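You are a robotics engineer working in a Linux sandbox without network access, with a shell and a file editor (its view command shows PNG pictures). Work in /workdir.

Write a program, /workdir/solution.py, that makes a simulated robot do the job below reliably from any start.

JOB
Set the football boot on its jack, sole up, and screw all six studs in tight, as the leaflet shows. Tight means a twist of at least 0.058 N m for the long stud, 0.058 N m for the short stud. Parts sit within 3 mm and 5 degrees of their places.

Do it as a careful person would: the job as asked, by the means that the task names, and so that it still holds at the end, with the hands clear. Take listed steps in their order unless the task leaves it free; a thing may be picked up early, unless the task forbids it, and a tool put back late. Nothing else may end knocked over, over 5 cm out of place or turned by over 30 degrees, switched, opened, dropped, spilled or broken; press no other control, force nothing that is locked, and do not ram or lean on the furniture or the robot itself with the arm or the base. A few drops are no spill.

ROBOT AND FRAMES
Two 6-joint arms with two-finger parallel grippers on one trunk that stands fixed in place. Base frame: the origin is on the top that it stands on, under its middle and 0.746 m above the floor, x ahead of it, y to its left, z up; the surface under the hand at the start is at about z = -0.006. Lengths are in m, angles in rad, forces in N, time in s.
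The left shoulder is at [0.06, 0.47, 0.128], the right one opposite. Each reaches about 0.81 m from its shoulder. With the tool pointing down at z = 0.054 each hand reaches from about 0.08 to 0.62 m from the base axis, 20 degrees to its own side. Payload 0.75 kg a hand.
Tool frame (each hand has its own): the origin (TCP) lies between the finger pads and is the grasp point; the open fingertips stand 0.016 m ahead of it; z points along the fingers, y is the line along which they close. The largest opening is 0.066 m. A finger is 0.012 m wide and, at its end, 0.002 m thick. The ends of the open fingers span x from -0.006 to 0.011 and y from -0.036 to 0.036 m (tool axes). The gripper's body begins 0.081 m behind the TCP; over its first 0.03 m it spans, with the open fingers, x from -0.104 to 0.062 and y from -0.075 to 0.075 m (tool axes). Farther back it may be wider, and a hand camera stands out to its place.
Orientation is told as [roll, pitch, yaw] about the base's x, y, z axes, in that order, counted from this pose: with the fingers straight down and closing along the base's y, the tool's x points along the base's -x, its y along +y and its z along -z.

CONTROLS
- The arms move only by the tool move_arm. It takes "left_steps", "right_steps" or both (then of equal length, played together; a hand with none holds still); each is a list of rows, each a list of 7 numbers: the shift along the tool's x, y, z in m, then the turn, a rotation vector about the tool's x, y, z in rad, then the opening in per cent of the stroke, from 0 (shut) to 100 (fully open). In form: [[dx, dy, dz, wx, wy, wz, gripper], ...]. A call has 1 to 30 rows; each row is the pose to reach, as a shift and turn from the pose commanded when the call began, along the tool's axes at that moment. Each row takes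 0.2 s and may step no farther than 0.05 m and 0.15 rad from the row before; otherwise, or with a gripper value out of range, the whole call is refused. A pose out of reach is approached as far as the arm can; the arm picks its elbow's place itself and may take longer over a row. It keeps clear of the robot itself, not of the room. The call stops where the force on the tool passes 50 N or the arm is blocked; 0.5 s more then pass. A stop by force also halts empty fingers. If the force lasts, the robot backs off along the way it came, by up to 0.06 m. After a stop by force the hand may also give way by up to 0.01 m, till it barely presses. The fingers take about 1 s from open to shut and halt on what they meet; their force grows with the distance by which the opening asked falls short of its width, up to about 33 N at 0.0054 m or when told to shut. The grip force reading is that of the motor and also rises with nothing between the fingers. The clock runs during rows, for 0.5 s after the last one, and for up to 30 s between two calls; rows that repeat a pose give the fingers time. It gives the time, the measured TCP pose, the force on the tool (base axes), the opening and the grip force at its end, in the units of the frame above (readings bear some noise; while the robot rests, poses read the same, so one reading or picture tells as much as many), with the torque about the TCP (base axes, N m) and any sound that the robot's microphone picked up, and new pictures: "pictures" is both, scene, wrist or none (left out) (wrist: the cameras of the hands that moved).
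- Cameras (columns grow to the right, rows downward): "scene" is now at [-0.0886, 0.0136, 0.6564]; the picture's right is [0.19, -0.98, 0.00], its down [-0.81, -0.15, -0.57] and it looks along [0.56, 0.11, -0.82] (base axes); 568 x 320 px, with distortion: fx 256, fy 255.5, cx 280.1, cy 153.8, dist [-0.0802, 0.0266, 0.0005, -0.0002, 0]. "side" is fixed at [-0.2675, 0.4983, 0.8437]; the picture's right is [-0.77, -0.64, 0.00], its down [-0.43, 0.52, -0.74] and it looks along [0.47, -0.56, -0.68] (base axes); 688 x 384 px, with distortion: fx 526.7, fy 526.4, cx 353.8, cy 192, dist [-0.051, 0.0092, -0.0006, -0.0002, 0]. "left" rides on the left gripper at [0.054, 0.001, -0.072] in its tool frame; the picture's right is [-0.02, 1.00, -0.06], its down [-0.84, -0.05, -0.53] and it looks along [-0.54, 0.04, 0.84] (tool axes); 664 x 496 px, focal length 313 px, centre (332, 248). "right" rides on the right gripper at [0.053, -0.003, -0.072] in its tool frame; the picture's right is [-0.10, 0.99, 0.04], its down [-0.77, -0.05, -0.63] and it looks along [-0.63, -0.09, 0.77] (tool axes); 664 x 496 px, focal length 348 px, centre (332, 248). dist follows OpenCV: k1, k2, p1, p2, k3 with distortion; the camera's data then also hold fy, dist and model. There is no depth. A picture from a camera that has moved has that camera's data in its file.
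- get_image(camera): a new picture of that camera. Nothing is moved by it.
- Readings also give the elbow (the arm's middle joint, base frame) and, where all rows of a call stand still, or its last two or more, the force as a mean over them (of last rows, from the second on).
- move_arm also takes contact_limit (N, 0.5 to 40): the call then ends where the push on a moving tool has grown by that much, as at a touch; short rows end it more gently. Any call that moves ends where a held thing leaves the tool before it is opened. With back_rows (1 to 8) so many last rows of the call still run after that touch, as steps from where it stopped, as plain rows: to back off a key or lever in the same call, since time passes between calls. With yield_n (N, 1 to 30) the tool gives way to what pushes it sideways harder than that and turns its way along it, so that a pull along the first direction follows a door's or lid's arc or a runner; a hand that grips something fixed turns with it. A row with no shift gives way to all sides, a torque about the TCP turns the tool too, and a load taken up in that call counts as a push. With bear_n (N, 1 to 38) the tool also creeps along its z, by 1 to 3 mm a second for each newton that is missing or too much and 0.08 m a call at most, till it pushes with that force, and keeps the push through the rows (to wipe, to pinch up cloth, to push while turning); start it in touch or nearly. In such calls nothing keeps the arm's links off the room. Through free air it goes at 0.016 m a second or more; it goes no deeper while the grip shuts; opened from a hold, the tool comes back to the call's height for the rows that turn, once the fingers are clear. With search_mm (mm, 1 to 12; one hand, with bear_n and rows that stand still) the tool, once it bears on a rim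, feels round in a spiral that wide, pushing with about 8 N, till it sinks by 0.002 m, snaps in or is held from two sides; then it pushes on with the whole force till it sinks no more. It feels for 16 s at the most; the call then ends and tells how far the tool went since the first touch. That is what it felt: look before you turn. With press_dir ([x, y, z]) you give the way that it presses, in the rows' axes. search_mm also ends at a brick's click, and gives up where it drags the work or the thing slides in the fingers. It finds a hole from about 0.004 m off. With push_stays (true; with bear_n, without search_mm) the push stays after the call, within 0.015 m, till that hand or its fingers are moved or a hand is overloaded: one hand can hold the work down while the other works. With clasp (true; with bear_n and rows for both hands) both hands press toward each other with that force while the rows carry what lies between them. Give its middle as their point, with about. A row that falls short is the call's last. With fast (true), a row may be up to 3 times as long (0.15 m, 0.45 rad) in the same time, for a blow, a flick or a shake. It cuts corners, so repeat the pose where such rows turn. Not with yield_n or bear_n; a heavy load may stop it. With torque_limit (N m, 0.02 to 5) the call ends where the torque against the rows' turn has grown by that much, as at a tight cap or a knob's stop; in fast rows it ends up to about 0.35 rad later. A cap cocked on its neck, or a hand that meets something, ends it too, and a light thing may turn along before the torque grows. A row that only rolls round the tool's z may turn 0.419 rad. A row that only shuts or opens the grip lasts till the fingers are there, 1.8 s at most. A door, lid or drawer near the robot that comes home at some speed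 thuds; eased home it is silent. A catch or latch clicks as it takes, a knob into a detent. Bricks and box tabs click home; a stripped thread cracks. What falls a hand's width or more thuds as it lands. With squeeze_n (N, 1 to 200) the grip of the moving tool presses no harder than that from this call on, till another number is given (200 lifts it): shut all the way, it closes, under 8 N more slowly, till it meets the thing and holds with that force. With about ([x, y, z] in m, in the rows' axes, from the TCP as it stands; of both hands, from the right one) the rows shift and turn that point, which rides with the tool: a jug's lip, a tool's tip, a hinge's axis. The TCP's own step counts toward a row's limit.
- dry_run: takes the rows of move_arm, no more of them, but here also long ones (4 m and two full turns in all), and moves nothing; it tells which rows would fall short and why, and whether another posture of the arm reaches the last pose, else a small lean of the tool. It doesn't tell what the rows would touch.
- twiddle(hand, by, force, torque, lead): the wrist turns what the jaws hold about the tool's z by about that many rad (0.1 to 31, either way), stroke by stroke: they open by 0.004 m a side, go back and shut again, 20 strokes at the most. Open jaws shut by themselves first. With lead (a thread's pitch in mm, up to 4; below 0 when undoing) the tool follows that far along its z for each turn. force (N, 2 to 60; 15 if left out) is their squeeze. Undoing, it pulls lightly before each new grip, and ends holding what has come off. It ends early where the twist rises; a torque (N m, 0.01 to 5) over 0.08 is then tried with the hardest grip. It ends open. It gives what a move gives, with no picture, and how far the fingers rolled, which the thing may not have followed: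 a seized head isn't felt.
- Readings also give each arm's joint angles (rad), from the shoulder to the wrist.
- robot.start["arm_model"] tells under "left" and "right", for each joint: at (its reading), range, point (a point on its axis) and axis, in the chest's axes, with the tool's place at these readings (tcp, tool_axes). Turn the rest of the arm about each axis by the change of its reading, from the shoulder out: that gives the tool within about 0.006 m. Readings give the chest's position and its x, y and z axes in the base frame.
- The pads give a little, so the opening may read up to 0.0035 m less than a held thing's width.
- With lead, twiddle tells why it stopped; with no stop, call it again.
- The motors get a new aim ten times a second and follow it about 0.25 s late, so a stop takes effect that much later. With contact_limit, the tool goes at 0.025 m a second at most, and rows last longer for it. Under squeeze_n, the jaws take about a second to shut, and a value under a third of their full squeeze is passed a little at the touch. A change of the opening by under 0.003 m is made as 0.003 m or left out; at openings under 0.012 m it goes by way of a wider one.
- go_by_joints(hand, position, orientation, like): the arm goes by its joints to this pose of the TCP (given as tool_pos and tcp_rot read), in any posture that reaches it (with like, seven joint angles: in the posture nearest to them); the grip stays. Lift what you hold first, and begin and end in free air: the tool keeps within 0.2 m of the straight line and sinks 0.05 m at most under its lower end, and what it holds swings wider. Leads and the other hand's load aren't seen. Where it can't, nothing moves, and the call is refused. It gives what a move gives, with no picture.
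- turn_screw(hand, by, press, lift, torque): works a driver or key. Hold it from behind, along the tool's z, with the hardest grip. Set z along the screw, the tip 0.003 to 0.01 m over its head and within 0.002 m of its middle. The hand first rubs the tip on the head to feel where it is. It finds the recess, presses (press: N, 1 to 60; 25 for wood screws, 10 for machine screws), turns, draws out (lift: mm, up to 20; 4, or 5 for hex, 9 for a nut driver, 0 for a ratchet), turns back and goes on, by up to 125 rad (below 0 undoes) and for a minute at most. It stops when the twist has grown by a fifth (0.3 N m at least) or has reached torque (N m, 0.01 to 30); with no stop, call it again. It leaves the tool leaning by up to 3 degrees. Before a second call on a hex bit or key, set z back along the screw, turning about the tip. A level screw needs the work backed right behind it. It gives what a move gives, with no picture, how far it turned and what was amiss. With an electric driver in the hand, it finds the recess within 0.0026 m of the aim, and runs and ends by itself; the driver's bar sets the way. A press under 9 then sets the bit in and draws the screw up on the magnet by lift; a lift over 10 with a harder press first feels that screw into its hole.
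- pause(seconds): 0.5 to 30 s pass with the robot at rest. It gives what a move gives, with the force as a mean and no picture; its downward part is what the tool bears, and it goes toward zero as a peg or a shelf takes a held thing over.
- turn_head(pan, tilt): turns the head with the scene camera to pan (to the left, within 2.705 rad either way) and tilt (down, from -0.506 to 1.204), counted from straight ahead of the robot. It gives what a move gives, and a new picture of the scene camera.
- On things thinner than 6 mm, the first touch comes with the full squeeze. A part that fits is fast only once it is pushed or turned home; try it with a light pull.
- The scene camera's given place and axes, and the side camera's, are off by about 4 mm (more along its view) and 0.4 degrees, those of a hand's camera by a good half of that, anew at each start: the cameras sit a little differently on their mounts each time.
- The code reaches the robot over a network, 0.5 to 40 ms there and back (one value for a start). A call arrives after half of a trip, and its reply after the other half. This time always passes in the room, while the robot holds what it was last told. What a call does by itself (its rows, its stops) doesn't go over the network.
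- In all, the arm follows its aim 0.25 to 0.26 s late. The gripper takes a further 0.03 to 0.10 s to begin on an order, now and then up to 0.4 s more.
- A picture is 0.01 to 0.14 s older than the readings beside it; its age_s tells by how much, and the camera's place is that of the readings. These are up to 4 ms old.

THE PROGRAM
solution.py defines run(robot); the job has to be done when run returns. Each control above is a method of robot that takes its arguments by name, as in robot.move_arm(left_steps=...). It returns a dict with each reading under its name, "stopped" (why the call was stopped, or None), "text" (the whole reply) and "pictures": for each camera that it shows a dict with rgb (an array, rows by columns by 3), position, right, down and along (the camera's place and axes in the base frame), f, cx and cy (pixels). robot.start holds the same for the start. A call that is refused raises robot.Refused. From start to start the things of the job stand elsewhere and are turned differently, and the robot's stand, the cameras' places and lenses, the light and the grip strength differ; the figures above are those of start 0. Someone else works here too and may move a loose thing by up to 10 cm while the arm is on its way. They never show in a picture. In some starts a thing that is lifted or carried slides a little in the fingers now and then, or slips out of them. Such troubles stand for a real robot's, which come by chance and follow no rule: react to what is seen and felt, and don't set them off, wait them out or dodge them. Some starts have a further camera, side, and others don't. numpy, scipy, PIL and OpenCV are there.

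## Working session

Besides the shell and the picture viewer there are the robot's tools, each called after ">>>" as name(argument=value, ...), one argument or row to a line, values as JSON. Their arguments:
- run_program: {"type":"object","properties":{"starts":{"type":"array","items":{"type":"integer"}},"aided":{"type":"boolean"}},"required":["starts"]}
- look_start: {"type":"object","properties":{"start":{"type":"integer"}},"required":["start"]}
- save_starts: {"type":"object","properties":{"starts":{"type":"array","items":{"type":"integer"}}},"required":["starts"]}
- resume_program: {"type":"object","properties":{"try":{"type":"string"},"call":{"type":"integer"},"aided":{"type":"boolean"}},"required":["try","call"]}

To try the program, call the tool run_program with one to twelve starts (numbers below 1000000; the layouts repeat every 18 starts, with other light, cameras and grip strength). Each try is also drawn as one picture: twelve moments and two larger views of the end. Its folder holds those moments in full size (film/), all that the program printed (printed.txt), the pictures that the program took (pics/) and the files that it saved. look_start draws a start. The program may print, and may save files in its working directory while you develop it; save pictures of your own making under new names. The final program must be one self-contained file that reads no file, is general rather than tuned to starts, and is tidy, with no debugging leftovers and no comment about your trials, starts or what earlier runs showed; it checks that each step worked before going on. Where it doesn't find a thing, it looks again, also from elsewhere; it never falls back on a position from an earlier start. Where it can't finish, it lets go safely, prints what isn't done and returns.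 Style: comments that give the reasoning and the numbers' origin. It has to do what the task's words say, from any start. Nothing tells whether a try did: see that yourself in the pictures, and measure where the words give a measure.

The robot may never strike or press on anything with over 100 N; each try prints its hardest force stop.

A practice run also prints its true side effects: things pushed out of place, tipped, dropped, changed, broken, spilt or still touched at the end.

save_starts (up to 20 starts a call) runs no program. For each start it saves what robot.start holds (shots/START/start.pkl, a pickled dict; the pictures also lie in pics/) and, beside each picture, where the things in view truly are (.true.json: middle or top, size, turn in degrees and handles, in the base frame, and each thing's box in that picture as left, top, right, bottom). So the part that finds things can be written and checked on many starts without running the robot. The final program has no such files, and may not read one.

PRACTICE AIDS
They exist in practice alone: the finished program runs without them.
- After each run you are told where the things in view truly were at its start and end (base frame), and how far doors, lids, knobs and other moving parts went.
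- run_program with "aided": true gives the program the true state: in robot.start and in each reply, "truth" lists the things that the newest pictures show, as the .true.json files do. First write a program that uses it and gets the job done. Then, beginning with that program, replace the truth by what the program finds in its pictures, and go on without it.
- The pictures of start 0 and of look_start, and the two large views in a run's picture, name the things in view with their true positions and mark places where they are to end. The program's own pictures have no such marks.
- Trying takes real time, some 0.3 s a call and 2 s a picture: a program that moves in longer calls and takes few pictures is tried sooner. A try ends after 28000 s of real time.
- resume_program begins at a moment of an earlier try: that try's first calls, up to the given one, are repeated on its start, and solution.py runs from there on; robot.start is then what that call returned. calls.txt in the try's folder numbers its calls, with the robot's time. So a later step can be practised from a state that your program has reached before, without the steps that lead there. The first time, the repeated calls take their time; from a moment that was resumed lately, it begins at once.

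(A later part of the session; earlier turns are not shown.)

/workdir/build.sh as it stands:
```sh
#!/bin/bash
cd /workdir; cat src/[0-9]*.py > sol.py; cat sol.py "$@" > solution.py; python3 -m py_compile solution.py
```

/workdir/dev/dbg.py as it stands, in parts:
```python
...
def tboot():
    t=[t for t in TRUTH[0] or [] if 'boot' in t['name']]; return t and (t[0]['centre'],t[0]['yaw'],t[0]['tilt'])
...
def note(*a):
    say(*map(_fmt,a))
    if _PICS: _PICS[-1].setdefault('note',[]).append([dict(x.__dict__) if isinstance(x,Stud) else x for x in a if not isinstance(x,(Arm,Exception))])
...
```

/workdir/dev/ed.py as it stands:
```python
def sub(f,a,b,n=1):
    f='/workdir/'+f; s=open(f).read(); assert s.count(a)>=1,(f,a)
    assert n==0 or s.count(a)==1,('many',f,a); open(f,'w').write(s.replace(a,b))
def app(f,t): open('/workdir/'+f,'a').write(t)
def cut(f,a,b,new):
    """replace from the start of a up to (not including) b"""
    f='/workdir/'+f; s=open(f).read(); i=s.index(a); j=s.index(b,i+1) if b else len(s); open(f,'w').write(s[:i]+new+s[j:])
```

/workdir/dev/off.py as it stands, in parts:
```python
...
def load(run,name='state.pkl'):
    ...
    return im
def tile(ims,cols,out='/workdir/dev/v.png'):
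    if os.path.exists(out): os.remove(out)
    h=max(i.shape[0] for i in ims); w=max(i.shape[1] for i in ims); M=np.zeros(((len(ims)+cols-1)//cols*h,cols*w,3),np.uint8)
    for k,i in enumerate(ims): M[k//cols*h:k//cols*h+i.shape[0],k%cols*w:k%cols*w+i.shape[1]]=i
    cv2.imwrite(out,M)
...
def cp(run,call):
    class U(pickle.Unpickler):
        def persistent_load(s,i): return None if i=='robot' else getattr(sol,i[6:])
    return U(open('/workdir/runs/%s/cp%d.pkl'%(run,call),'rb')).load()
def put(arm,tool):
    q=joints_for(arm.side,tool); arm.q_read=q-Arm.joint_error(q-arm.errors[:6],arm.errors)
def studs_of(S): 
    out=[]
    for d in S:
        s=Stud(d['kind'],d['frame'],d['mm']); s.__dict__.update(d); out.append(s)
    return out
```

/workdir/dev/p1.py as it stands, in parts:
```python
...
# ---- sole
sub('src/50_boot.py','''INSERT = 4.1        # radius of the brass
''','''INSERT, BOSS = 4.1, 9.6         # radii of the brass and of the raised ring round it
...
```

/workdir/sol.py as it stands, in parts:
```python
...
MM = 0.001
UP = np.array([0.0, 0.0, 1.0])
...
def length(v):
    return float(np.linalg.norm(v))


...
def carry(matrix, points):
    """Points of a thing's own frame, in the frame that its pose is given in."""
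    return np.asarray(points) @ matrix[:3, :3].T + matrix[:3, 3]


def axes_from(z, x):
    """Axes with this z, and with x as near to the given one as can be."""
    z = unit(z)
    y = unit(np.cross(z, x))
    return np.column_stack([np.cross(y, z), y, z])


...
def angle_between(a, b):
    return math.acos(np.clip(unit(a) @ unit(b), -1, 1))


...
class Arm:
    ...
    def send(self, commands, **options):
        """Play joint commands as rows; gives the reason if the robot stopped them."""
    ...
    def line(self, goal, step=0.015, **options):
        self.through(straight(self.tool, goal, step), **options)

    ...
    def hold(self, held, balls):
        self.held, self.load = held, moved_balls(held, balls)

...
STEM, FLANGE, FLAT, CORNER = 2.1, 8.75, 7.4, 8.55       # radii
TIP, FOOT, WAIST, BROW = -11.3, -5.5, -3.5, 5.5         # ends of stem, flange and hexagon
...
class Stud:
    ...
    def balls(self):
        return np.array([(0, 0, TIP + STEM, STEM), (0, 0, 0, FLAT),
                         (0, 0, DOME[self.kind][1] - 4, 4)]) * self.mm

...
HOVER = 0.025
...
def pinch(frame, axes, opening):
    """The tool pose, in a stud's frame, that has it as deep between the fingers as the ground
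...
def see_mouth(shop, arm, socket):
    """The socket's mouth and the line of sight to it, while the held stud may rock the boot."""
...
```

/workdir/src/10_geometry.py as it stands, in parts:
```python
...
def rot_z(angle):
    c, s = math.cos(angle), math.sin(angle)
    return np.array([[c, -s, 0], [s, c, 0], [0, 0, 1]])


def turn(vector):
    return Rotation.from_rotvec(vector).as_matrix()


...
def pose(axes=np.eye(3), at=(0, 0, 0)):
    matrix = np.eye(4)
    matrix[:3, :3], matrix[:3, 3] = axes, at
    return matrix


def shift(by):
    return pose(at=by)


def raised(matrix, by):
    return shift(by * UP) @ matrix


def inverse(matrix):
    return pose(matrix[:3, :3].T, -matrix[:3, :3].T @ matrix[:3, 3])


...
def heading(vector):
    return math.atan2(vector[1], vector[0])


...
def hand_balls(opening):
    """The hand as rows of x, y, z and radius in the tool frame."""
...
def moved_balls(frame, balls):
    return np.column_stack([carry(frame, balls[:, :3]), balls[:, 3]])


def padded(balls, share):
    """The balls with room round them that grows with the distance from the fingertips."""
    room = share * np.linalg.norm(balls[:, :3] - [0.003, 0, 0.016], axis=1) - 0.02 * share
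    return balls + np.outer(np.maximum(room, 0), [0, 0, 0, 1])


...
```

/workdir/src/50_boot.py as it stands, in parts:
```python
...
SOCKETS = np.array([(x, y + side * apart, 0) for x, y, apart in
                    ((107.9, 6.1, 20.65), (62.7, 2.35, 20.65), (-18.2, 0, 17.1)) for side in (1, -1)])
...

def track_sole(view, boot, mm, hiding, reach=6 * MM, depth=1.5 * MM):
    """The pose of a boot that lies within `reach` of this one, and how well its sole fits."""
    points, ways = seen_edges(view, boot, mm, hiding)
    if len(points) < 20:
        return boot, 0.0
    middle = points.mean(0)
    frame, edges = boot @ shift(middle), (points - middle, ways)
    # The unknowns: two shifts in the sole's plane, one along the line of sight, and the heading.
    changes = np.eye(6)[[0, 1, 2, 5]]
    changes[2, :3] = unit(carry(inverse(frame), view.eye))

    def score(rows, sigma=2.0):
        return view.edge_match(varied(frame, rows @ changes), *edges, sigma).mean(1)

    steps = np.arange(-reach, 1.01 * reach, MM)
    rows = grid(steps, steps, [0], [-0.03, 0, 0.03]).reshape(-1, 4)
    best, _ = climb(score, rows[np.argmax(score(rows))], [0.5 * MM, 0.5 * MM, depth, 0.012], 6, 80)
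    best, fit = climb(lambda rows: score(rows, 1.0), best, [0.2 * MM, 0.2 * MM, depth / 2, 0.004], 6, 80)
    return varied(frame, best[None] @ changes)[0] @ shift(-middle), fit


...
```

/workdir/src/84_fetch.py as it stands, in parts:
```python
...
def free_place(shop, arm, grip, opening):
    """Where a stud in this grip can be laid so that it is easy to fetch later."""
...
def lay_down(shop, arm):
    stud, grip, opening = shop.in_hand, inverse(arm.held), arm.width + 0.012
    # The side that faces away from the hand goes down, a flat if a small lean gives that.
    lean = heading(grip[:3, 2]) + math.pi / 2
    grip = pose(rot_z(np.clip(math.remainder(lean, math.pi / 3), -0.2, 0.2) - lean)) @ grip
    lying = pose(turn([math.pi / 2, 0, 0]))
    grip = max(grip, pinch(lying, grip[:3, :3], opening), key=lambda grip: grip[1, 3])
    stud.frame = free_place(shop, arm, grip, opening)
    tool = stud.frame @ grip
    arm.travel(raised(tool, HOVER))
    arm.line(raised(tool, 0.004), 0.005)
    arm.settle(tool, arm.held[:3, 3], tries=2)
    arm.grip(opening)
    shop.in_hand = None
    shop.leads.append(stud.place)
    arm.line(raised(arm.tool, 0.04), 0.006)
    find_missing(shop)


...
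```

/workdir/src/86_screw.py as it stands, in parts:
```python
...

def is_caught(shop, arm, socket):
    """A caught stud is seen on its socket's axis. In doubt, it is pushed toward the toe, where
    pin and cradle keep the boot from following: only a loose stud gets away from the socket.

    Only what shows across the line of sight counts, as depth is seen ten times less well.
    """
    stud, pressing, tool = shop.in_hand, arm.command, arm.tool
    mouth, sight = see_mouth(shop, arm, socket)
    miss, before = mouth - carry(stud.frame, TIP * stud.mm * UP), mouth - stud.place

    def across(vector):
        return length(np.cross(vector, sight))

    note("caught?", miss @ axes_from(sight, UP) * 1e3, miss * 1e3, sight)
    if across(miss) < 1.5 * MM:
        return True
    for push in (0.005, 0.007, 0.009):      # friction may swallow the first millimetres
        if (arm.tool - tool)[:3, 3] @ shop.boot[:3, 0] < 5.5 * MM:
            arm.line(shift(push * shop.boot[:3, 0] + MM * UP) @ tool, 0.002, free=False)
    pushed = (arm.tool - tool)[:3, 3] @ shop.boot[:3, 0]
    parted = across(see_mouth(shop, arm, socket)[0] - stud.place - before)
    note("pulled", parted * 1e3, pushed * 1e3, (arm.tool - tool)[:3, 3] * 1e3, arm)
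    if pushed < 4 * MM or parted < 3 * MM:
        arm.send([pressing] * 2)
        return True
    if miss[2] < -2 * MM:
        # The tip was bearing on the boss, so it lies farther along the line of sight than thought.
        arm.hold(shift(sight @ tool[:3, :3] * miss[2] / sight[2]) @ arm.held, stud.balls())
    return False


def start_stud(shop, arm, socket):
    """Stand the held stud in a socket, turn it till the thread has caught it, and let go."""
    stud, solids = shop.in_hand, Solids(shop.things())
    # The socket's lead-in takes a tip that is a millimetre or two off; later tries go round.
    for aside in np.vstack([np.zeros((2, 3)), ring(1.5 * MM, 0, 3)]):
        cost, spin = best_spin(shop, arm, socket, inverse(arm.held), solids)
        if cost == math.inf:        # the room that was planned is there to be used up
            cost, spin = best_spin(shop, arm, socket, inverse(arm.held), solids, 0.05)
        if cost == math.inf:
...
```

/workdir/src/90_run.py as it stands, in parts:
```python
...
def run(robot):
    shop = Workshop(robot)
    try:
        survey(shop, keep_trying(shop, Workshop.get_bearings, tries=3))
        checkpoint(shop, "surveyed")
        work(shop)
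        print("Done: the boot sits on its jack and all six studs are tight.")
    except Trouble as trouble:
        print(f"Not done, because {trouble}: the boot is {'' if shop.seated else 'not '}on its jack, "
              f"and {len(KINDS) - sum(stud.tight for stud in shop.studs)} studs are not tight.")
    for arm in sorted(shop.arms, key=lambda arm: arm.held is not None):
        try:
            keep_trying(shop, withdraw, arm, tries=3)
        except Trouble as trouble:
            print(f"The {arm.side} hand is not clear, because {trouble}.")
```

```bash
cd /workdir; sed -n 108,240p src/10_geometry.py; sed -n 97,145p src/40_bench.py; cat > dev/t57.py <<'EOF'
from off import *
w,V,S=load('034_start62'); c=cp('034_start62',47)
v=V[22]; s=studs_of([y for nn in v.note for y in nn if isinstance(y,dict)][:1])[0]
grip=inverse(s.frame)@raised(v.tool,-HOVER)
print(s.frame,'\n',grip,'\n',v.tool)
lean = heading(grip[:3, 2]) + math.pi / 2; print('lean',lean,'slant',np.degrees(np.arccos(-grip[2,2])))
g = pose(rot_z(np.clip(math.remainder(lean, math.pi / 3), -0.2, 0.2) - lean)) @ grip
lying = pose(turn([math.pi / 2, 0, 0])); opening=.025
g2=pinch(lying, g[:3, :3], opening); print(g[:3,3],g2[:3,3])
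g=max(g,g2,key=lambda grip: grip[1, 3])
hand=padded(hand_balls(opening), 0.04); b=moved_balls(shift([0,0,FLAT*w.bench.mm])@lying@g,hand); print('lowest',(b[:,2]-b[:,3]).min()*1e3, hand[np.argmin(b[:,2]-b[:,3])])
EOF
cd dev && python3 t57.py
```

```text
# -------------------------------------------------------------- kinematics
# Links and ranges are those of robot.start["arm_model"]. The six angles are waist, shoulder,
# elbow, forearm roll, wrist bend and wrist roll, counted as the right arm counts them.

SHOULDER = {"left": np.array([0.06, 0.47, 0.128]), "right": np.array([0.06, -0.47, 0.128])}
UPPER_ARM, CRANK, FOREARM, HAND = 0.3059, 0.196, 0.3, 0.1998
# Inside the true ranges, and off the stretched elbow and wrist, where the arm is ill to steer.
LOWEST = np.array([-2.9, -1.6, 0.5, -2.85, 0.3, -2.85])
HIGHEST = np.array([2.9, 1.15, 3.0, 2.85, 2.08, 2.85])
OPEN = 0.066


def chain(side, q):
    """The elbow, the wrist and the tool's pose at these joint angles."""
    waist = rot_z(q[0])
    elbow = SHOULDER[side] + UPPER_ARM * (waist @ rot_y(q[1] + CRANK))[:, 2]
    forearm = waist @ rot_y(q[1] + q[2])
    wrist = elbow + FOREARM * forearm[:, 2]
    tool = forearm @ rot_z(q[3]) @ rot_y(q[4]) @ rot_z(q[5])
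    return elbow, wrist, pose(tool, wrist + HAND * tool[:, 2])


def tool_pose(side, q):
    return chain(side, q)[2]


def joints_for(side, tool):
    """The joint angles for a tool pose, elbow up; out of reach, the elbow comes out straight."""
    wrist = tool[:3, 3] - HAND * tool[:3, 2] - SHOULDER[side]
    cosine = (wrist @ wrist - UPPER_ARM ** 2 - FOREARM ** 2) / (2 * UPPER_ARM * FOREARM)
    bend = math.acos(min(1, max(-1, cosine)))
    lean = (math.atan2(math.hypot(wrist[0], wrist[1]), wrist[2])
            - math.atan2(FOREARM * math.sin(bend), UPPER_ARM + FOREARM * math.cos(bend)))
    rest = (rot_z(heading(wrist)) @ rot_y(lean + bend)).T @ tool[:3, :3]
    return np.array([heading(wrist), lean - CRANK, bend + CRANK, heading(rest[:, 2]),
                     math.acos(min(1, max(-1, rest[2, 2]))), math.atan2(rest[2, 1], -rest[2, 0])])


def in_range(q):
    return bool(np.all(q >= LOWEST) and np.all(q <= HIGHEST))


def awkwardness(q):
    """0 for an easy posture; grows by 1 for each joint that is at the end of its range."""
    room = np.minimum(q - LOWEST, HIGHEST - q)
    return float(np.sum(np.clip(1 - room / 0.5, 0, None) ** 2) + 0.05 * q[3] ** 2)


# --------------------------------------------------------------- obstacles

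def box(frame, low, high, rounding=0.0):
    """A solid between two corners in a frame, its upright edges rounded by this radius."""
    low, high = np.array(low, float), np.array(high, float)
    return frame @ shift((low + high) / 2), (high - low) / 2, rounding


def rod(a, b, radius):
    frame = pose(axes_from(np.subtract(b, a), [0.3, 1, 0.1]), a)
    return box(frame, [-radius, -radius, 0], [radius, radius, length(np.subtract(b, a))], radius)


class Solids:
    """Boxes, packed so that many points are tested against all of them at once."""

    def __init__(self, boxes):
        backs = np.array([inverse(frame) for frame, _, _ in boxes])
        self.axes, self.offsets = backs[:, :3, :3], backs[:, :3, 3:]
        self.halves = np.array([half for _, half, _ in boxes])[:, :, None]
        self.roundings = np.array([rounding for _, _, rounding in boxes])[:, None]

    def local(self, points):
        return self.axes @ np.reshape(points, (-1, 3)).T + self.offsets

    def distance(self, points):
        """From each point to the nearest solid; negative inside one."""
        x, y, z = (np.abs(self.local(points)) - self.halves).transpose(1, 0, 2)
        x, y = x + self.roundings, y + self.roundings
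        flat = np.where((x > 0) & (y > 0), np.sqrt(x * x + y * y), np.maximum(x, y))
        flat -= self.roundings
        out = np.where((flat > 0) & (z > 0), np.sqrt(flat * flat + z * z), np.maximum(flat, z))
        return out.min(0)

    def hide(self, eye, points):
        """Which points have a solid between them and the eye."""
        start = self.local(eye)
        way = self.local(points) - start + 1e-12
        first, second = (-self.halves - start) / way, (self.halves - start) / way
        enter, leave = np.minimum(first, second).max(1), np.maximum(first, second).min(1)
        return ((enter < leave) & (enter < 1) & (leave > 0)).any(0)


def finger_points(opening, sign):
    """Points on one finger in the tool frame: a wedge, as measured in pictures of the hand."""
    points = []
    for z in (16, 12, 8, 3, -3, -10, -18, -27, -37, -48, -60):
        low, high = -2 - 0.36 * (16 - z), 7.7 + 0.27 * (16 - z)
        outside = np.interp(z, [-60, -40, 0, 16], [29, 24, 7.8, 2.3])
        across = np.linspace(low, high, 3 + int((high - low) / 13))
        points += [(x, y, z) for x in across for y in (0.1 * min(16 - z, 40), outside)]
    return (np.array(points) * MM + [0, opening / 2, 0]) * [1, sign, 1]


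def hand_balls(opening):
    """The hand as rows of x, y, z and radius in the tool frame."""
    fingers = np.vstack([finger_points(opening, 1), finger_points(opening, -1)])
    body = [(x, y, -98, 20) for x in (-18, 18) for y in (-60, -30, 0, 30, 60)]     # the rail
    body += [(52, 0, -76, 11), (45, 0, -92, 13)]                                   # the camera
    body += [(x, y, z, 20) for x, z in ((-50, -112), (-70, -100), (-86, -104), (-86, -130), (-50, -140))
             for y in (-7, 7)]                                                     # the bracket
    body += [(0, 0, z, 40) for z in (-135, -165, -200)]                            # the motors
    # The farther from the tip, the coarser the points lie, so they get some thickness there.
    return np.vstack([np.column_stack([fingers, 0.06 * (0.016 - fingers[:, 2])]),
                      np.array(body) * MM])


def moved_balls(frame, balls):
    return np.column_stack([carry(frame, balls[:, :3]), balls[:, 3]])


def padded(balls, share):
    """The balls with room round them that grows with the distance from the fingertips."""
    room = share * np.linalg.norm(balls[:, :3] - [0.003, 0, 0.016], axis=1) - 0.02 * share
    return balls + np.outer(np.maximum(room, 0), [0, 0, 0, 1])


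def cheapest(choices):
    """Of rows that begin with a cost, the rest of the best one; None if all are infinite."""
    best = min(choices, key=itemgetter(0), default=[math.inf])
    return best[1:] if best[0] < math.inf else None


        return np.vstack([carry(rack, RACK_HOLES * mm), carry(jack, BOLTS * mm)])

    def ground(self, points):
        """The height of what a stud at these points would lie on: table, plate, rack or mounted
        sole. Within 4 mm of a slab there is no room for it on the table."""
        height = np.full(np.shape(points)[:-1], self.table)
        for frame, size, rounding in ((self.jack, PLATE, 14), (self.rack, RACK, 6)):
            local = np.abs(carry(inverse(frame), points)[..., :2]) / self.mm
            beside = np.linalg.norm(np.maximum(local - size[:2] + rounding, 0), axis=-1) - rounding
            height = np.where(beside < 4, self.table + size[2] * self.mm, height)
        sole = self.table + (SEAT + LAST_TOP - SOLE[0, 2]) * self.mm
        return np.where(points[..., 2] > sole, sole, height)

    def sheet(self):
        """The leaflet and its stand; and a wall that may be right behind, square to the jack."""
        wall = pose(self.jack[:3, :3], self.leaflet[:3, 3])
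        sheet = self.leaflet @ pose(axes_from(SHEET[3] - SHEET[0], [1, 0, 0]))
        return [box(sheet, [-0.006, -0.218, 0], [0.03, 0.218, 0.305]),
                box(self.leaflet, [0.05, -0.218, 0], [0.2, 0.218, 0.1]),
                box(self.leaflet, [0.1, -0.218, 0], [0.2, 0.218, 0.21]),
                box(wall, [-2, 0.2, -1], [2, 1, 2])]

    def solids(self):
        base = np.eye(4)
        # The trunk with its leaning mast, and the arms' feet.
        solids = [box(base, [-0.06, -0.06, 0], [0.06, 0.06, 0.1], 0.06),
                  rod([0, 0, 0.05], [-0.15, 0, 0.45], 0.04)]
        for shoulder in SHOULDER.values():
            solids += [box(shift(shoulder), [-0.22, -0.115, -0.14], [0.125, 0.115, -0.105]),
                       box(shift(shoulder), [-0.09, -0.09, -0.14], [0.09, 0.09, 0.04], 0.09)]
        if self.numbers is None:
            return solids + [box(base, [-1, -1, -1], [1, 1, 0.02]),
                             box(base, [0.05, -0.35, 0], [0.8, 0.4, 0.12])]
        solids.append(box(base, [-1, -1, -1], [1, 1, self.table]))
        if self.leaflet is not None:
            solids += self.sheet()
        jack, mm = self.jack, self.mm
        parts = [(jack, (-PLATE[0], -PLATE[1], -9), PLATE, 14),
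                 (self.rack, (-RACK[0], -RACK[1], -9), RACK, 6),
                 (jack, (50, -17, 0), (63, 6, 64), 0),          # the cradle's post,
                 (jack, (50, -50, 62), (63, 40, 71), 0),        # its bar
                 (jack, (50, -50, 62), (63, -43, 101), 0),      # and its cheeks
                 (jack, (50, 33, 62), (63, 40, 101), 0)]
        cone = jack @ shift(PIN * [1, 1, 0] * mm)
        parts += [(cone, (-radius, -radius, 0), (radius, radius, top), radius)
                  for radius, top in ((20, 15), (17, 22), (14, SEAT), (4, PIN[2]))]
        return solids + [box(frame, np.array(low) * mm, np.array(high) * mm, rounding * mm)
                         for frame, low, high, rounding in parts]

[[ 0.75 -0.    0.66  0.29]
 [ 0.66  0.   -0.75 -0.05]
 [ 0.    1.    0.    0.01]
 [ 0.    0.    0.    1.  ]] 
 [[ 0.19  0.98  0.07 -0.01]
 [-0.86  0.2  -0.47  0.01]
 [-0.48  0.03  0.88 -0.01]
 [ 0.    0.    0.    1.  ]] 
 [[-0.17  0.75  0.63  0.27]
 [ 0.49  0.62 -0.61 -0.05]
 [-0.86  0.2  -0.47  0.05]
 [ 0.    0.    0.    1.  ]]
lean 0.14885914516493992 slant 151.38553492935384
[-0.01  0.01 -0.01] [-0.    0.01 -0.01]
lowest -4.020483630077279 [ 0.05  0.   -0.08  0.01]
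```

```bash
cd /workdir && cat > /tmp/p2.py <<'EOF'
import sys; sys.path.insert(0,'/workdir/dev')
from ed import *
sub('src/84_fetch.py','''    stud.frame = free_place(shop, arm, grip, opening)
''','''    # A hand that had room only beside the plate is held steeper; the stud then lands end first.
    hand = padded(hand_balls(opening), 0.06 + 0.05 * shop.setbacks)
    while np.min(carry(grip, hand[:, :3])[:, 1] - hand[:, 3]) < -FLAT * stud.mm:
        grip = pose(turn([math.copysign(0.05, grip[2, 2]), 0, 0]), [0, 0.7 * MM, 0]) @ grip
    stud.frame = free_place(shop, arm, grip, opening)
''')
sub('src/90_run.py','''    for arm in sorted(shop.arms, key''','''    shop.in_hand = None     # it need no longer be laid where it is easy to fetch
    for arm in sorted(shop.arms, key''')
sub('src/50_boot.py','''def track_sole(view, boot, mm, hiding, reach=6 * MM, depth=1.5 * MM):
    """The pose of a boot that lies within `reach` of this one''','''def track_sole(view, boot, mm, hiding):
    """The pose of a boot that lies within 6 mm of this one''')
sub('src/50_boot.py','np.arange(-reach, 1.01 * reach, MM)','np.arange(-6, 7) * MM')
sub('src/50_boot.py','0.5 * MM, depth, 0.012]','0.5 * MM, 1.5 * MM, 0.012]')
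sub('src/50_boot.py','0.2 * MM, depth / 2, 0.004]','0.2 * MM, 0.75 * MM, 0.004]')
EOF
python3 /tmp/p2.py && ./build.sh dev/dbg.py && cat >> dev/t57.py <<'EOF'
hand = padded(hand_balls(opening), 0.06); n=0
while np.min(carry(g, hand[:, :3])[:, 1] - hand[:, 3]) < -FLAT * w.bench.mm:
    g = pose(turn([math.copysign(0.05, g[2, 2]), 0, 0]), [0, 0.7 * MM, 0]) @ g; n+=1
print(n); put(c.left,v.tool); c.studs=[x for x in c.studs if length(x.place-s.place)>.01]; print(free_place(c,c.left,g,opening))
EOF
cd dev; python3 t57.py | tail -5
cat > t58.py <<'EOF'
from off import *
import time
out=[]
for run in ('034_start59','034_start64','034_start58','034_start66','034_start61','034_start67'):
    w,V,S=load(run); mm=w.bench.mm
    for v in V:
        if not any(x[0]=='caught?' for x in v.note): continue
        res=[]
        pulled=any(x[0]=='pulled' for x in V[v.no+1].note)
        for x in (v,V[v.no+1])[:1+pulled]:
            s=studs_of([y for nn in x.note for y in nn if isinstance(y,dict)][:1])[0]
            w.studs=studs_of(x.studs); w.boot=x.boot; w.in_hand=s; arm=x.arm; arm.held=x.held
            k=np.argmin(np.linalg.norm(carry(x.boot,SOCKETS*mm)-s.place,axis=1))
            w.picture=lambda a:x
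            t=time.time(); m,sight=see_mouth(w,arm,k)
            miss=m-carry(s.frame,TIP*mm*UP); res.append((m-s.place,miss@axes_from(sight,UP),sight))
        old=[x for x in v.note if x[0]=='caught?'][0][1]
        print(run[9:],v.no,k,'old',old[:2],'new',res[0][1]*1e3,'sight %.0f'%np.degrees(angle_between(-UP,sight)),'parted %.1f'%(1e3*length(np.cross(res[1][0]-res[0][0],sight))) if pulled else '')
EOF
python3 t58.py
```

```text
1
[[ 0.87  0.   -0.5   0.14]
 [-0.5   0.   -0.87 -0.08]
 [ 0.    1.    0.    0.01]
 [ 0.    0.    0.    1.  ]]
59 57 2 old [0.02 0.2 ] new [ 0.36 -0.11 -1.57] sight 25 
59 64 3 old [0.35 0.57] new [ 0.54  0.14 -1.17] sight 26 
59 71 0 old [0.55 1.41] new [ 0.51  0.59 -1.31] sight 19 parted 8.7
59 74 0 old [1.22 0.38] new [ 0.83  0.13 -2.13] sight 28 
59 81 1 old [1.55 0.56] new [ 0.43  0.17 -1.66] sight 39 parted 0.6
64 36 3 old [0.38 0.51] new [ 0.41  0.3  -0.69] sight 25 
64 43 0 old [0.64 0.08] new [0.49 0.24 0.18] sight 24 
64 50 2 old [0.54 0.13] new [ 0.49  0.2  -0.75] sight 24 
64 57 1 old [1.96 0.2 ] new [ 1.16  0.6  -1.58] sight 39 parted 0.6
58 55 0 old [-0.24 -0.34] new [-0.08 -0.28 -3.86] sight 25 
58 62 3 old [ 0.73 -0.17] new [0.72 0.07 0.13] sight 22 
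58 71 1 old [1.26 0.05] new [ 1.35  0.42 -1.52] sight 25 
58 78 2 old [0.77 0.05] new [ 0.96  0.25 -0.34] sight 34 
58 85 5 old [-0.47 -2.38] new [ 0.05 -2.56 -0.56] sight 17 parted 5.4
58 88 5 old [ 1.12 -0.45] new [ 0.93 -0.45  0.91] sight 17 
58 93 4 old [-5.19 -0.1 ] new [-4.92 -0.42 -7.08] sight 22 parted 0.4
58 111 5 old [-0.68 -0.23] new [-0.61 -0.67 -2.56] sight 20 
66 41 3 old [0.5  0.05] new [ 0.5   0.25 -0.19] sight 25 
66 48 0 old [ 0.5  -0.07] new [-0.71 -0.   -2.07] sight 24 
66 55 1 old [-0.37  2.36] new [-0.57  2.26 -0.52] sight 35 parted 7.0
66 58 1 old [ 1.04 -0.07] new [ 0.81 -0.21 -0.14] sight 39 
66 76 2 old [ 0.25 -0.08] new [ 0.39  0.36 -0.36] sight 24 
66 83 5 old [-0.03 -0.01] new [-0.17  0.03 -1.65] sight 24 
66 90 4 old [0.43 0.54] new [0.68 0.86 1.94] sight 41 
61 38 0 old [-0.02 -0.27] new [-0.13 -0.1   1.45] sight 24 
61 45 1 old [-0.66 -0.28] new [-0.63  0.01  0.15] sight 23 
61 52 3 old [-0.27  0.4 ] new [-0.26  0.55 -1.67] sight 21 
61 59 2 old [-0.47 -0.39] new [-0.1   0.23  0.15] sight 38 
61 66 4 old [-0.59  0.11] new [-0.58  0.12  1.43] sight 24 
61 73 5 old [-1.3   0.16] new [-1.24 -0.04 -5.28] sight 39 
67 39 1 old [-0.12 -0.22] new [ 0.14 -0.3   1.13] sight 23 
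67 46 3 old [-0.07  0.15] new [-0.    0.04 -1.4 ] sight 23 
67 53 0 old [ 0.25 -0.73] new [ 0.37 -0.37 -1.53] sight 17 
67 62 2 old [ 0.15 -0.26] new [-0.2  -1.22  1.58] sight 16 
67 69 4 old [ 0.75 -0.15] new [ 0.54  0.15 -0.6 ] sight 23 
67 76 5 old [0.47 0.31] new [0.4  0.22 0.25] sight 39 
```

```bash
cd /workdir && cat > /tmp/p3.py <<'EOF'
import sys; sys.path.insert(0,'/workdir/dev')
from ed import *
cut('src/86_screw.py','def is_caught(','def start_stud(','''def is_caught(shop, arm, socket):
    """Push the stud toward the toe, where pin and cradle keep the boot from following: only a
    loose stud gets away from its socket."""
    stud, pressing, tool, way = shop.in_hand, arm.command, arm.tool, shop.boot[:3, 0]
    mouth, sight = see_mouth(shop, arm, socket)
    miss, before = mouth - carry(stud.frame, TIP * stud.mm * UP), mouth - stud.place
    note("caught?", miss @ axes_from(sight, UP) * 1e3, miss * 1e3, sight, arm)
    for push in (0.005, 0.007, 0.009):      # friction may swallow the first millimetres
        arm.line(shift(push * way + MM * UP) @ tool, 0.002, free=False)
        pushed = (arm.tool - tool)[:3] @ arm.held[:, 3] @ way
        note("   push", push * 1e3, pushed * 1e3, (arm.tool - tool)[:3, 3] @ shop.boot[:3, :3] * 1e3, arm)
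        if pushed > 5.5 * MM:
            break
    # Only what shows across the line of sight counts, as depth is seen ten times less well.
    parted = length(np.cross(see_mouth(shop, arm, socket)[0] - stud.place - before, sight))
    note("pulled", socket, parted * 1e3, pushed * 1e3, tboot())
    if pushed < 4 * MM or parted < 3 * MM:
        arm.send([pressing] * 2)
        return True
    if miss[2] < -2 * MM:
        # The tip was bearing on the boss, so it lies farther along the line of sight than thought.
        arm.hold(shift(sight @ tool[:3, :3] * miss[2] / sight[2]) @ arm.held, stud.balls())
    return False


''')
EOF
python3 /tmp/p3.py && ./build.sh dev/dbg.py
```

```text
(no output)
```

>>> run_program(
  starts=[59,62,64,70,71,72,73,74,75,76,78,79],
  aided=true,
)

```text
start 59: the program ran to its end; ended at 1026 s after 484 calls; force stops 0; side effects: none; picture: runs/035_start59/film.png
truly, at the start (base frame, m): football boot middle [0.266, 0.287, 0.04], turned -173.0 degrees; long stud middle [0.381, 0.026, 0.007], turned 169.0 degrees; long stud middle [0.19, 0.123, 0.017], turned 10.0 degrees; short stud middle [0.126, -0.032, 0.007], turned 146.0 degrees; short stud middle [0.265, 0.103, 0.017], turned 157.0 degrees; short stud middle [0.16, -0.157, 0.007], turned -97.0 degrees; short stud middle [0.208, 0.093, 0.017], turned -9.0 degrees; leaflet middle [0.537, 0.082, 0.132], turned -80.0 degrees
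truly, at the end (base frame, m): football boot middle [0.123, -0.089, 0.025], turned -81.0 degrees; long stud middle [0.381, 0.026, 0.007], turned 169.0 degrees; long stud middle [0.115, 0.188, 0.007], turned 179.0 degrees; short stud middle [0.056, -0.088, 0.007], turned -157.0 degrees; short stud middle [0.341, 0.111, 0.007], turned 90.0 degrees; short stud middle [0.162, -0.327, 0.007], turned 145.0 degrees; short stud middle [0.202, 0.092, 0.017], turned -9.0 degrees
Not done, because the boot does not go onto the pin: the boot is not on its jack, and 6 studs are not tight.

start 62: the program ran to its end; ended at 1365 s after 822 calls; force stops 0; side effects: none; picture: runs/035_start62/film.png
truly, at the start (base frame, m): football boot middle [0.276, 0.222, 0.037], turned -154.0 degrees; long stud middle [0.194, -0.173, 0.005], turned 167.0 degrees; long stud middle [0.287, -0.052, 0.015], turned -51.0 degrees; short stud middle [0.308, -0.163, 0.005], turned 40.0 degrees; short stud middle [0.368, -0.079, 0.005], turned 149.0 degrees; short stud middle [0.229, 0.08, 0.005], turned 148.0 degrees; short stud middle [0.291, -0.323, 0.005], turned 81.0 degrees; leaflet middle [0.532, -0.184, 0.131], turned -98.0 degrees
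truly, at the end (base frame, m): football boot middle [0.29, -0.025, 0.066], turned -99.0 degrees; long stud middle [0.287, 0.037, 0.111], turned 117.0 degrees; long stud middle [0.32, 0.032, 0.111], turned -29.0 degrees; short stud middle [0.299, -0.086, 0.108], turned 106.0 degrees; short stud middle [0.27, -0.038, 0.109], turned 133.0 degrees; short stud middle [0.261, -0.08, 0.108], turned 83.0 degrees; short stud middle [0.309, -0.044, 0.109], turned 90.0 degrees; leaflet middle [0.532, -0.184, 0.131], turned -98.0 degrees
Done: the boot sits on its jack and all six studs are tight.

start 64: the program ran to its end; ended at 1313 s after 816 calls; force stops 0; side effects: none; picture: runs/035_start64/film.png
truly, at the start (base frame, m): football boot middle [0.219, 0.255, 0.033], turned -104.0 degrees; long stud middle [0.378, -0.231, 0.001], turned 82.0 degrees; long stud middle [0.285, -0.225, 0.001], turned 105.0 degrees; short stud middle [0.405, 0.096, 0.001], turned -136.0 degrees; short stud middle [0.398, -0.055, 0.001], turned -13.0 degrees; short stud middle [0.281, 0.055, 0.01], turned -9.0 degrees; short stud middle [0.207, -0.093, 0.001], turned -161.0 degrees; leaflet middle [0.581, 0.027, 0.126], turned -90.0 degrees
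truly, at the end (base frame, m): football boot middle [0.282, 0.037, 0.064], turned -91.0 degrees; long stud middle [0.305, 0.1, 0.11], turned -108.0 degrees; long stud middle [0.271, 0.101, 0.11], turned 141.0 degrees; short stud middle [0.305, 0.02, 0.108], turned -10.0 degrees; short stud middle [0.3, -0.024, 0.108], turned -112.0 degrees; short stud middle [0.264, 0.021, 0.108], turned 132.0 degrees; short stud middle [0.259, -0.023, 0.108], turned 120.0 degrees
Done: the boot sits on its jack and all six studs are tight.

start 70: the program ran to its end; ended at 1349 s after 855 calls; force stops 0; side effects: none; picture: runs/035_start70/film.png
truly, at the start (base frame, m): football boot middle [0.265, 0.266, 0.036], turned -132.0 degrees; long stud middle [0.223, 0.044, 0.005], turned -34.0 degrees; long stud middle [0.171, -0.087, 0.005], turned 53.0 degrees; short stud middle [0.434, -0.137, 0.005], turned -119.0 degrees; short stud middle [0.276, 0.085, 0.014], turned 164.0 degrees; short stud middle [0.421, 0.127, 0.005], turned -69.0 degrees; short stud middle [0.33, -0.224, 0.005], turned 38.0 degrees; leaflet middle [0.605, 0.098, 0.13], turned -87.0 degrees
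truly, at the end (base frame, m): football boot middle [0.291, 0.079, 0.066], turned -87.0 degrees; long stud middle [0.308, 0.142, 0.111], turned -35.0 degrees; long stud middle [0.275, 0.141, 0.111], turned -2.0 degrees; short stud middle [0.312, 0.022, 0.108], turned -115.0 degrees; short stud middle [0.313, 0.065, 0.109], turned -7.0 degrees; short stud middle [0.274, 0.063, 0.108], turned 120.0 degrees; short stud middle [0.272, 0.02, 0.108], turned 121.0 degrees
Done: the boot sits on its jack and all six studs are tight.

start 71: the program ran to its end; ended at 1383 s after 897 calls; force stops 1, the hardest at 60 N; side effects: none; picture: runs/035_start71/film.png
truly, at the start (base frame, m): football boot middle [0.173, 0.209, 0.033], turned -134.0 degrees; long stud middle [0.094, -0.102, 0.001], turned 89.0 degrees; long stud middle [0.127, -0.245, 0.001], turned -179.0 degrees; short stud middle [0.372, 0.034, 0.001], turned 112.0 degrees; short stud middle [0.091, -0.159, 0.001], turned -101.0 degrees; short stud middle [0.163, 0.009, 0.001], turned 109.0 degrees; short stud middle [0.161, -0.268, 0.001], turned -127.0 degrees
truly, at the end (base frame, m): football boot middle [0.242, 0.016, 0.064], turned -100.0 degrees; long stud middle [0.274, 0.075, 0.11], turned 28.0 degrees; long stud middle [0.241, 0.081, 0.11], turned -27.0 degrees; short stud middle [0.262, -0.004, 0.108], turned -137.0 degrees; short stud middle [0.251, -0.047, 0.107], turned 93.0 degrees; short stud middle [0.222, 0.003, 0.108], turned -157.0 degrees; short stud middle [0.211, -0.04, 0.107], turned 18.0 degrees
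Done: the boot sits on its jack and all six studs are tight.

start 72: the program ran to its end; ended at 1330 s after 881 calls; force stops 0; side effects: none; picture: runs/035_start72/film.png
truly, at the start (base frame, m): football boot middle [0.278, 0.179, 0.034], turned -162.0 degrees; long stud middle [0.246, -0.271, 0.002], turned -180.0 degrees; long stud middle [0.353, -0.266, 0.002], turned 103.0 degrees; short stud middle [0.303, 0.022, 0.011], turned 146.0 degrees; short stud middle [0.208, -0.091, 0.002], turned 4.0 degrees; short stud middle [0.258, -0.305, 0.002], turned -148.0 degrees; short stud middle [0.328, -0.31, 0.002], turned -128.0 degrees; leaflet middle [0.494, -0.037, 0.127], turned -77.0 degrees
truly, at the end (base frame, m): football boot middle [0.263, -0.015, 0.065], turned -78.0 degrees; long stud middle [0.237, 0.045, 0.112], turned -70.0 degrees; long stud middle [0.271, 0.052, 0.112], turned -48.0 degrees; short stud middle [0.249, -0.034, 0.109], turned -71.0 degrees; short stud middle [0.254, -0.079, 0.109], turned -78.0 degrees; short stud middle [0.295, -0.07, 0.109], turned 66.0 degrees; short stud middle [0.289, -0.026, 0.109], turned 86.0 degrees
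Done: the boot sits on its jack and all six studs are tight.

start 73: the program ran to its end; ended at 1718 s after 1036 calls; force stops 0; side effects: none; picture: runs/035_start73/film.png
truly, at the start (base frame, m): football boot middle [0.365, 0.205, 0.028], turned 166.0 degrees; long stud middle [0.23, -0.144, -0.003], turned 159.0 degrees; long stud middle [0.444, 0.109, -0.003], turned 175.0 degrees; short stud middle [0.306, 0.017, 0.007], turned 74.0 degrees; short stud middle [0.21, -0.217, -0.003], turned 19.0 degrees; short stud middle [0.223, -0.004, -0.003], turned -59.0 degrees; short stud middle [0.475, 0.043, -0.003], turned 160.0 degrees; leaflet middle [0.605, 0.039, 0.123], turned -91.0 degrees
truly, at the end (base frame, m): football boot middle [0.328, 0.041, 0.058], turned -91.0 degrees; long stud middle [0.316, 0.102, 0.101], turned 66.0 degrees; long stud middle [0.349, 0.101, 0.102], turned 71.0 degrees; short stud middle [0.31, 0.026, 0.099], turned 55.0 degrees; short stud middle [0.345, -0.017, 0.099], turned -41.0 degrees; short stud middle [0.306, -0.016, 0.099], turned 156.0 degrees; short stud middle [0.349, 0.026, 0.099], turned 66.0 degrees
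Done: the boot sits on its jack and all six studs are tight.

start 74: the program ran to its end; ended at 1331 s after 843 calls; force stops 0; side effects: none; picture: runs/035_start74/film.png
truly, at the start (base frame, m): football boot middle [0.244, 0.239, 0.035], turned 150.0 degrees; long stud middle [0.143, 0.042, 0.003], turned 59.0 degrees; long stud middle [0.261, -0.28, 0.003], turned 76.0 degrees; short stud middle [0.107, -0.066, 0.003], turned -162.0 degrees; short stud middle [0.322, -0.028, 0.003], turned 168.0 degrees; short stud middle [0.294, -0.166, 0.003], turned 3.0 degrees; short stud middle [0.144, -0.25, 0.003], turned 143.0 degrees; leaflet middle [0.486, -0.096, 0.128], turned -107.0 degrees
truly, at the end (base frame, m): football boot middle [0.246, 0.004, 0.065], turned -104.0 degrees; long stud middle [0.249, 0.067, 0.11], turned -129.0 degrees; long stud middle [0.281, 0.059, 0.11], turned -135.0 degrees; short stud middle [0.249, -0.058, 0.107], turned -159.0 degrees; short stud middle [0.225, -0.007, 0.107], turned -156.0 degrees; short stud middle [0.263, -0.017, 0.108], turned -151.0 degrees; short stud middle [0.21, -0.048, 0.107], turned -112.0 degrees
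Done: the boot sits on its jack and all six studs are tight.

start 75: the program ran to its end; ended at 1550 s after 942 calls; force stops 0; side effects: none; picture: runs/035_start75/film.png
truly, at the start (base frame, m): football boot middle [0.241, 0.068, 0.035], turned -172.0 degrees; long stud middle [0.208, -0.017, 0.004], turned 18.0 degrees; long stud middle [0.294, -0.23, 0.004], turned 125.0 degrees; short stud middle [0.348, -0.079, 0.004], turned -94.0 degrees; short stud middle [0.35, -0.211, 0.004], turned -153.0 degrees; short stud middle [0.343, -0.126, 0.004], turned -113.0 degrees; short stud middle [0.125, -0.242, 0.004], turned 139.0 degrees; leaflet middle [0.551, -0.174, 0.129], turned -99.0 degrees
truly, at the end (base frame, m): football boot middle [0.262, -0.094, 0.065], turned -106.0 degrees; long stud middle [0.298, -0.04, 0.11], turned 59.0 degrees; long stud middle [0.267, -0.031, 0.11], turned -87.0 degrees; short stud middle [0.241, -0.104, 0.107], turned -99.0 degrees; short stud middle [0.226, -0.145, 0.107], turned -100.0 degrees; short stud middle [0.279, -0.115, 0.107], turned 71.0 degrees; short stud middle [0.264, -0.155, 0.107], turned 59.0 degrees; leaflet middle [0.551, -0.174, 0.129], turned -99.0 degrees
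Done: the boot sits on its jack and all six studs are tight.

start 76: the program ran to its end; ended at 1250 s after 823 calls; force stops 0; side effects: none; picture: runs/035_start76/film.png
truly, at the start (base frame, m): football boot middle [0.157, 0.244, 0.038], turned -111.0 degrees; long stud middle [0.298, 0.055, 0.004], turned 113.0 degrees; long stud middle [0.34, -0.04, 0.004], turned -82.0 degrees; short stud middle [0.153, 0.032, 0.004], turned 70.0 degrees; short stud middle [0.384, -0.156, 0.004], turned -48.0 degrees; short stud middle [0.298, 0.141, 0.004], turned -5.0 degrees; short stud middle [0.253, -0.081, 0.004], turned -77.0 degrees; leaflet middle [0.503, 0.044, 0.129], turned -76.0 degrees
truly, at the end (base frame, m): football boot middle [0.227, 0.027, 0.069], turned -83.0 degrees; long stud middle [0.206, 0.091, 0.117], turned -61.0 degrees; long stud middle [0.241, 0.095, 0.117], turned -50.0 degrees; short stud middle [0.252, 0.014, 0.114], turned 47.0 degrees; short stud middle [0.254, -0.032, 0.114], turned 49.0 degrees; short stud middle [0.211, 0.009, 0.114], turned -148.0 degrees; short stud middle [0.213, -0.037, 0.114], turned 64.0 degrees
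Done: the boot sits on its jack and all six studs are tight.

start 78: the program ran to its end; ended at 1348 s after 875 calls; force stops 0; side effects: none; picture: runs/035_start78/film.png
truly, at the start (base frame, m): football boot middle [0.233, 0.288, 0.029], turned -157.0 degrees; long stud middle [0.306, -0.076, -0.002], turned -85.0 degrees; long stud middle [0.189, 0.12, -0.002], turned 96.0 degrees; short stud middle [0.417, -0.075, -0.002], turned 46.0 degrees; short stud middle [0.151, -0.025, -0.002], turned 93.0 degrees; short stud middle [0.322, 0.138, -0.002], turned 106.0 degrees; short stud middle [0.291, 0.024, 0.007], turned 60.0 degrees; leaflet middle [0.576, -0.009, 0.124], turned -94.0 degrees
truly, at the end (base frame, m): football boot middle [0.274, 0.045, 0.058], turned -96.0 degrees; long stud middle [0.269, 0.106, 0.102], turned -42.0 degrees; long stud middle [0.301, 0.103, 0.102], turned 145.0 degrees; short stud middle [0.285, -0.015, 0.1], turned -91.0 degrees; short stud middle [0.247, -0.01, 0.1], turned 108.0 degrees; short stud middle [0.255, 0.032, 0.1], turned -148.0 degrees; short stud middle [0.293, 0.027, 0.1], turned 170.0 degrees
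Done: the boot sits on its jack and all six studs are tight.

start 79: the program ran to its end; ended at 1568 s after 972 calls; force stops 0; side effects: none; picture: runs/035_start79/film.png
truly, at the start (base frame, m): football boot middle [0.287, 0.248, 0.032], turned -110.0 degrees; long stud middle [0.265, -0.012, 0.001], turned -67.0 degrees; long stud middle [0.237, 0.04, 0.001], turned 105.0 degrees; short stud middle [0.224, -0.047, 0.001], turned -122.0 degrees; short stud middle [0.47, -0.179, 0.001], turned 62.0 degrees; short stud middle [0.286, 0.102, 0.01], turned 49.0 degrees; short stud middle [0.483, -0.114, 0.001], turned -61.0 degrees; leaflet middle [0.612, 0.174, 0.126], turned -80.0 degrees
truly, at the end (base frame, m): football boot middle [0.318, 0.058, 0.061], turned -83.0 degrees; long stud middle [0.331, 0.121, 0.105], turned -167.0 degrees; long stud middle [0.299, 0.117, 0.105], turned -149.0 degrees; short stud middle [0.302, 0.041, 0.103], turned -41.0 degrees; short stud middle [0.304, -0.001, 0.103], turned 84.0 degrees; short stud middle [0.341, 0.046, 0.103], turned 174.0 degrees; short stud middle [0.342, 0.003, 0.103], turned 67.0 degrees
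Done: the boot sits on its jack and all six studs are tight.
```

```bash
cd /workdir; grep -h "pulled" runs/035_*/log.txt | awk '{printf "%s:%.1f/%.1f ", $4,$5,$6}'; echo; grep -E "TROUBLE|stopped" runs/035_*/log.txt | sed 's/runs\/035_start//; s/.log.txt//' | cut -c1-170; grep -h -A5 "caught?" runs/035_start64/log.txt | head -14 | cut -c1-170
```

```text
1:4.3/2.4 2:1.5/1.5 0:0.2/1.3 3:0.7/3.5 4:0.6/2.5 5:0.5/0.9 3:0.4/1.4 0:2.1/2.2 2:0.2/1.6 1:0.3/2.3 4:0.3/1.9 5:1.5/1.4 3:0.4/0.6 0:0.2/3.5 1:0.7/5.4 2:0.2/2.3 4:0.8/-0.0 5:0.5/1.4 2:0.3/2.0 3:0.6/0.8 1:0.3/2.7 0:6.0/7.3 0:7.6/7.1 0:0.9/2.5 5:0.6/2.9 4:1.8/2.5 0:0.3/1.6 3:0.3/2.1 2:1.3/3.1 1:0.1/1.7 5:0.3/2.1 4:0.4/1.6 2:0.3/1.6 0:1.6/2.9 1:0.2/2.0 3:0.7/1.2 4:0.6/3.6 5:0.7/0.7 1:0.5/3.2 3:0.2/2.3 0:0.4/4.6 2:1.1/1.9 5:1.3/4.1 4:6.5/7.0 4:0.6/0.3 2:0.2/2.2 0:2.1/2.5 1:0.4/3.4 3:0.4/2.6 4:0.5/3.1 5:0.8/4.0 0:0.3/1.2 3:0.3/3.5 2:1.6/2.8 1:1.4/1.2 5:0.6/1.4 4:1.6/2.2 2:0.2/1.8 3:0.4/1.8 0:1.0/2.8 1:0.9/1.6 4:0.5/3.7 5:0.4/0.3 0:0.2/1.2 1:0.1/2.3 3:0.5/1.4 2:0.3/1.6 4:7.5/7.4 4:0.3/1.4 5:0.2/0.9 
59: 183  420 TROUBLE the boot does not go onto the pin
59: 221  550 TROUBLE the boot does not go onto the pin
59: 264  693 TROUBLE the boot does not go onto the pin
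59: 310  846 TROUBLE the boot does not go onto the pin
59: 354  990 TROUBLE the boot does not go onto the pin
59: 393 1126 TROUBLE the boot does not go onto the pin
59: 439 1274 TROUBLE the boot does not go onto the pin
59: 477 1411 TROUBLE the boot does not go onto the pin
70: 749 1074 TROUBLE the long stud sits badly in the fingers
71: 768 1102    ! move_arm ['stopped in row 3 (right hand): the force on the tool passed its limit at 60 N (the readings are from after the'] ('right', [0.1186, -0.2449, 
71: 768 1102 TROUBLE the right arm was stopped in row 3 (right hand): the force on the tool passed its limit at 60 N (the readings are from after the stop); the commanded
72: 809 1148 TROUBLE the fingers have no hold on the standing stud
73: 152  406 TROUBLE the boot does not go onto the pin
73: 193  547 TROUBLE the boot does not go onto the pin
73: 238  685 TROUBLE the boot does not go onto the pin
73: 279  825 TROUBLE the boot does not go onto the pin
75: 104  215 TROUBLE a short stud no longer lies as it was seen
75: 175  327    ! move_arm ['stopped in row 6 (left hand): the held thing left the tool; the commanded pose is now the measured one'] ('left', [0.2668, 0.0776, 0.1119], [
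75: 175  327 TROUBLE the left arm was stopped in row 6 (left hand): the held thing left the tool; the commanded pose is now the measured one
75: 212  421    ! move_arm ['heard: thud', 'stopped in row 14 (right hand): the held thing left the tool; the commanded pose is now the measured one'] ('right', [0.2608, 
75: 212  421 TROUBLE the right arm was stopped in row 14 (right hand): the held thing left the tool; the commanded pose is now the measured one
76: 479  721 TROUBLE the fingers did not close on the short stud
79: 682 1023 TROUBLE a long stud no longer lies as it was seen
 169  392 caught? [ 0.5   0.1  -0.69] [-0.19 -0.    0.84] [-0.36 -0.21 -0.91] w15.4 g33 F[-8.2  8.5  3.4] T[0.21 0.16 0.14]  sag[-4. -5.  0.  2. -3.  0.]
 170  395    push 5.000 0.812 [ 0.89 -1.12 -0.32] w15.4 g33 F[-11.6  15.3   1.2] T[-0.13  0.05  0.04]  sag[-4. -5.  0.  2. -3.  0.]
 171  396    push 7.000 1.065 [ 1.19 -1.18 -0.43] w15.4 g33 F[-12.   17.4   3.2] T[ 0.09  0.2  -0.03]  sag[-4. -5.  0.  2. -3.  0.]
 172  398    push 9.000 1.394 [ 1.58 -1.32 -0.53] w15.5 g33 F[-4.9 15.   5.6] T[ 0.26  0.28 -0.21]  sag[-4. -5.  0.  2. -3.  0.]
 173  398 in hand 52 0.519 0.527 [ 0.07 -0.12  0.49] est y5 t1 | truth ('short', [0.308, 0.019, 0.113], 36.0, 2)
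 173  399   so 0.519 0.520 [ 0.04 -0.11 -0.03] [0. 0. 0.]
--
 303  540 caught? [ 0.67  0.16 -1.35] [ 0.05 -0.16  1.5 ] [ 0.4  -0.04 -0.92] w15.4 g33 F[ -1.7 -11.4   2.8] T[ 0.11 -0.05  0.16]  sag[ -4. -23.   8.  10.   2. -22.]
 304  542    push 5.000 1.609 [ 1.79  0.14 -0.43] w15.4 g32 F[ 0.6 13.9 -2.9] T[-0.16  0.02  0.  ]  sag[ -4. -23.   8.  10.   2. -22.]
 305  544    push 7.000 1.760 [ 1.98  0.14 -0.43] w15.4 g33 F[ 2.5 17.9 -3.2] T[-0.12 -0.12  0.01]  sag[ -4. -23.   8.  10.   2. -22.]
 306  545    push 9.000 2.169 [ 2.44 -0.24 -0.24] w15.4 g33 F[ 4.4 20.4 -4.6] T[ 0.06 -0.16  0.11]  sag[ -4. -23.   8.  10.   2. -22.]
 307  546 in hand 60 0.479 0.490 [-0.16  0.25 -1.2 ] est y74 t0 | truth ('short', [0.26, -0.026, 0.113], 165.0, 1)
 307  546   so 0.479 0.468 [-0.14  0.26  0.  ] [ 0.   -0.   -0.01]
--
```

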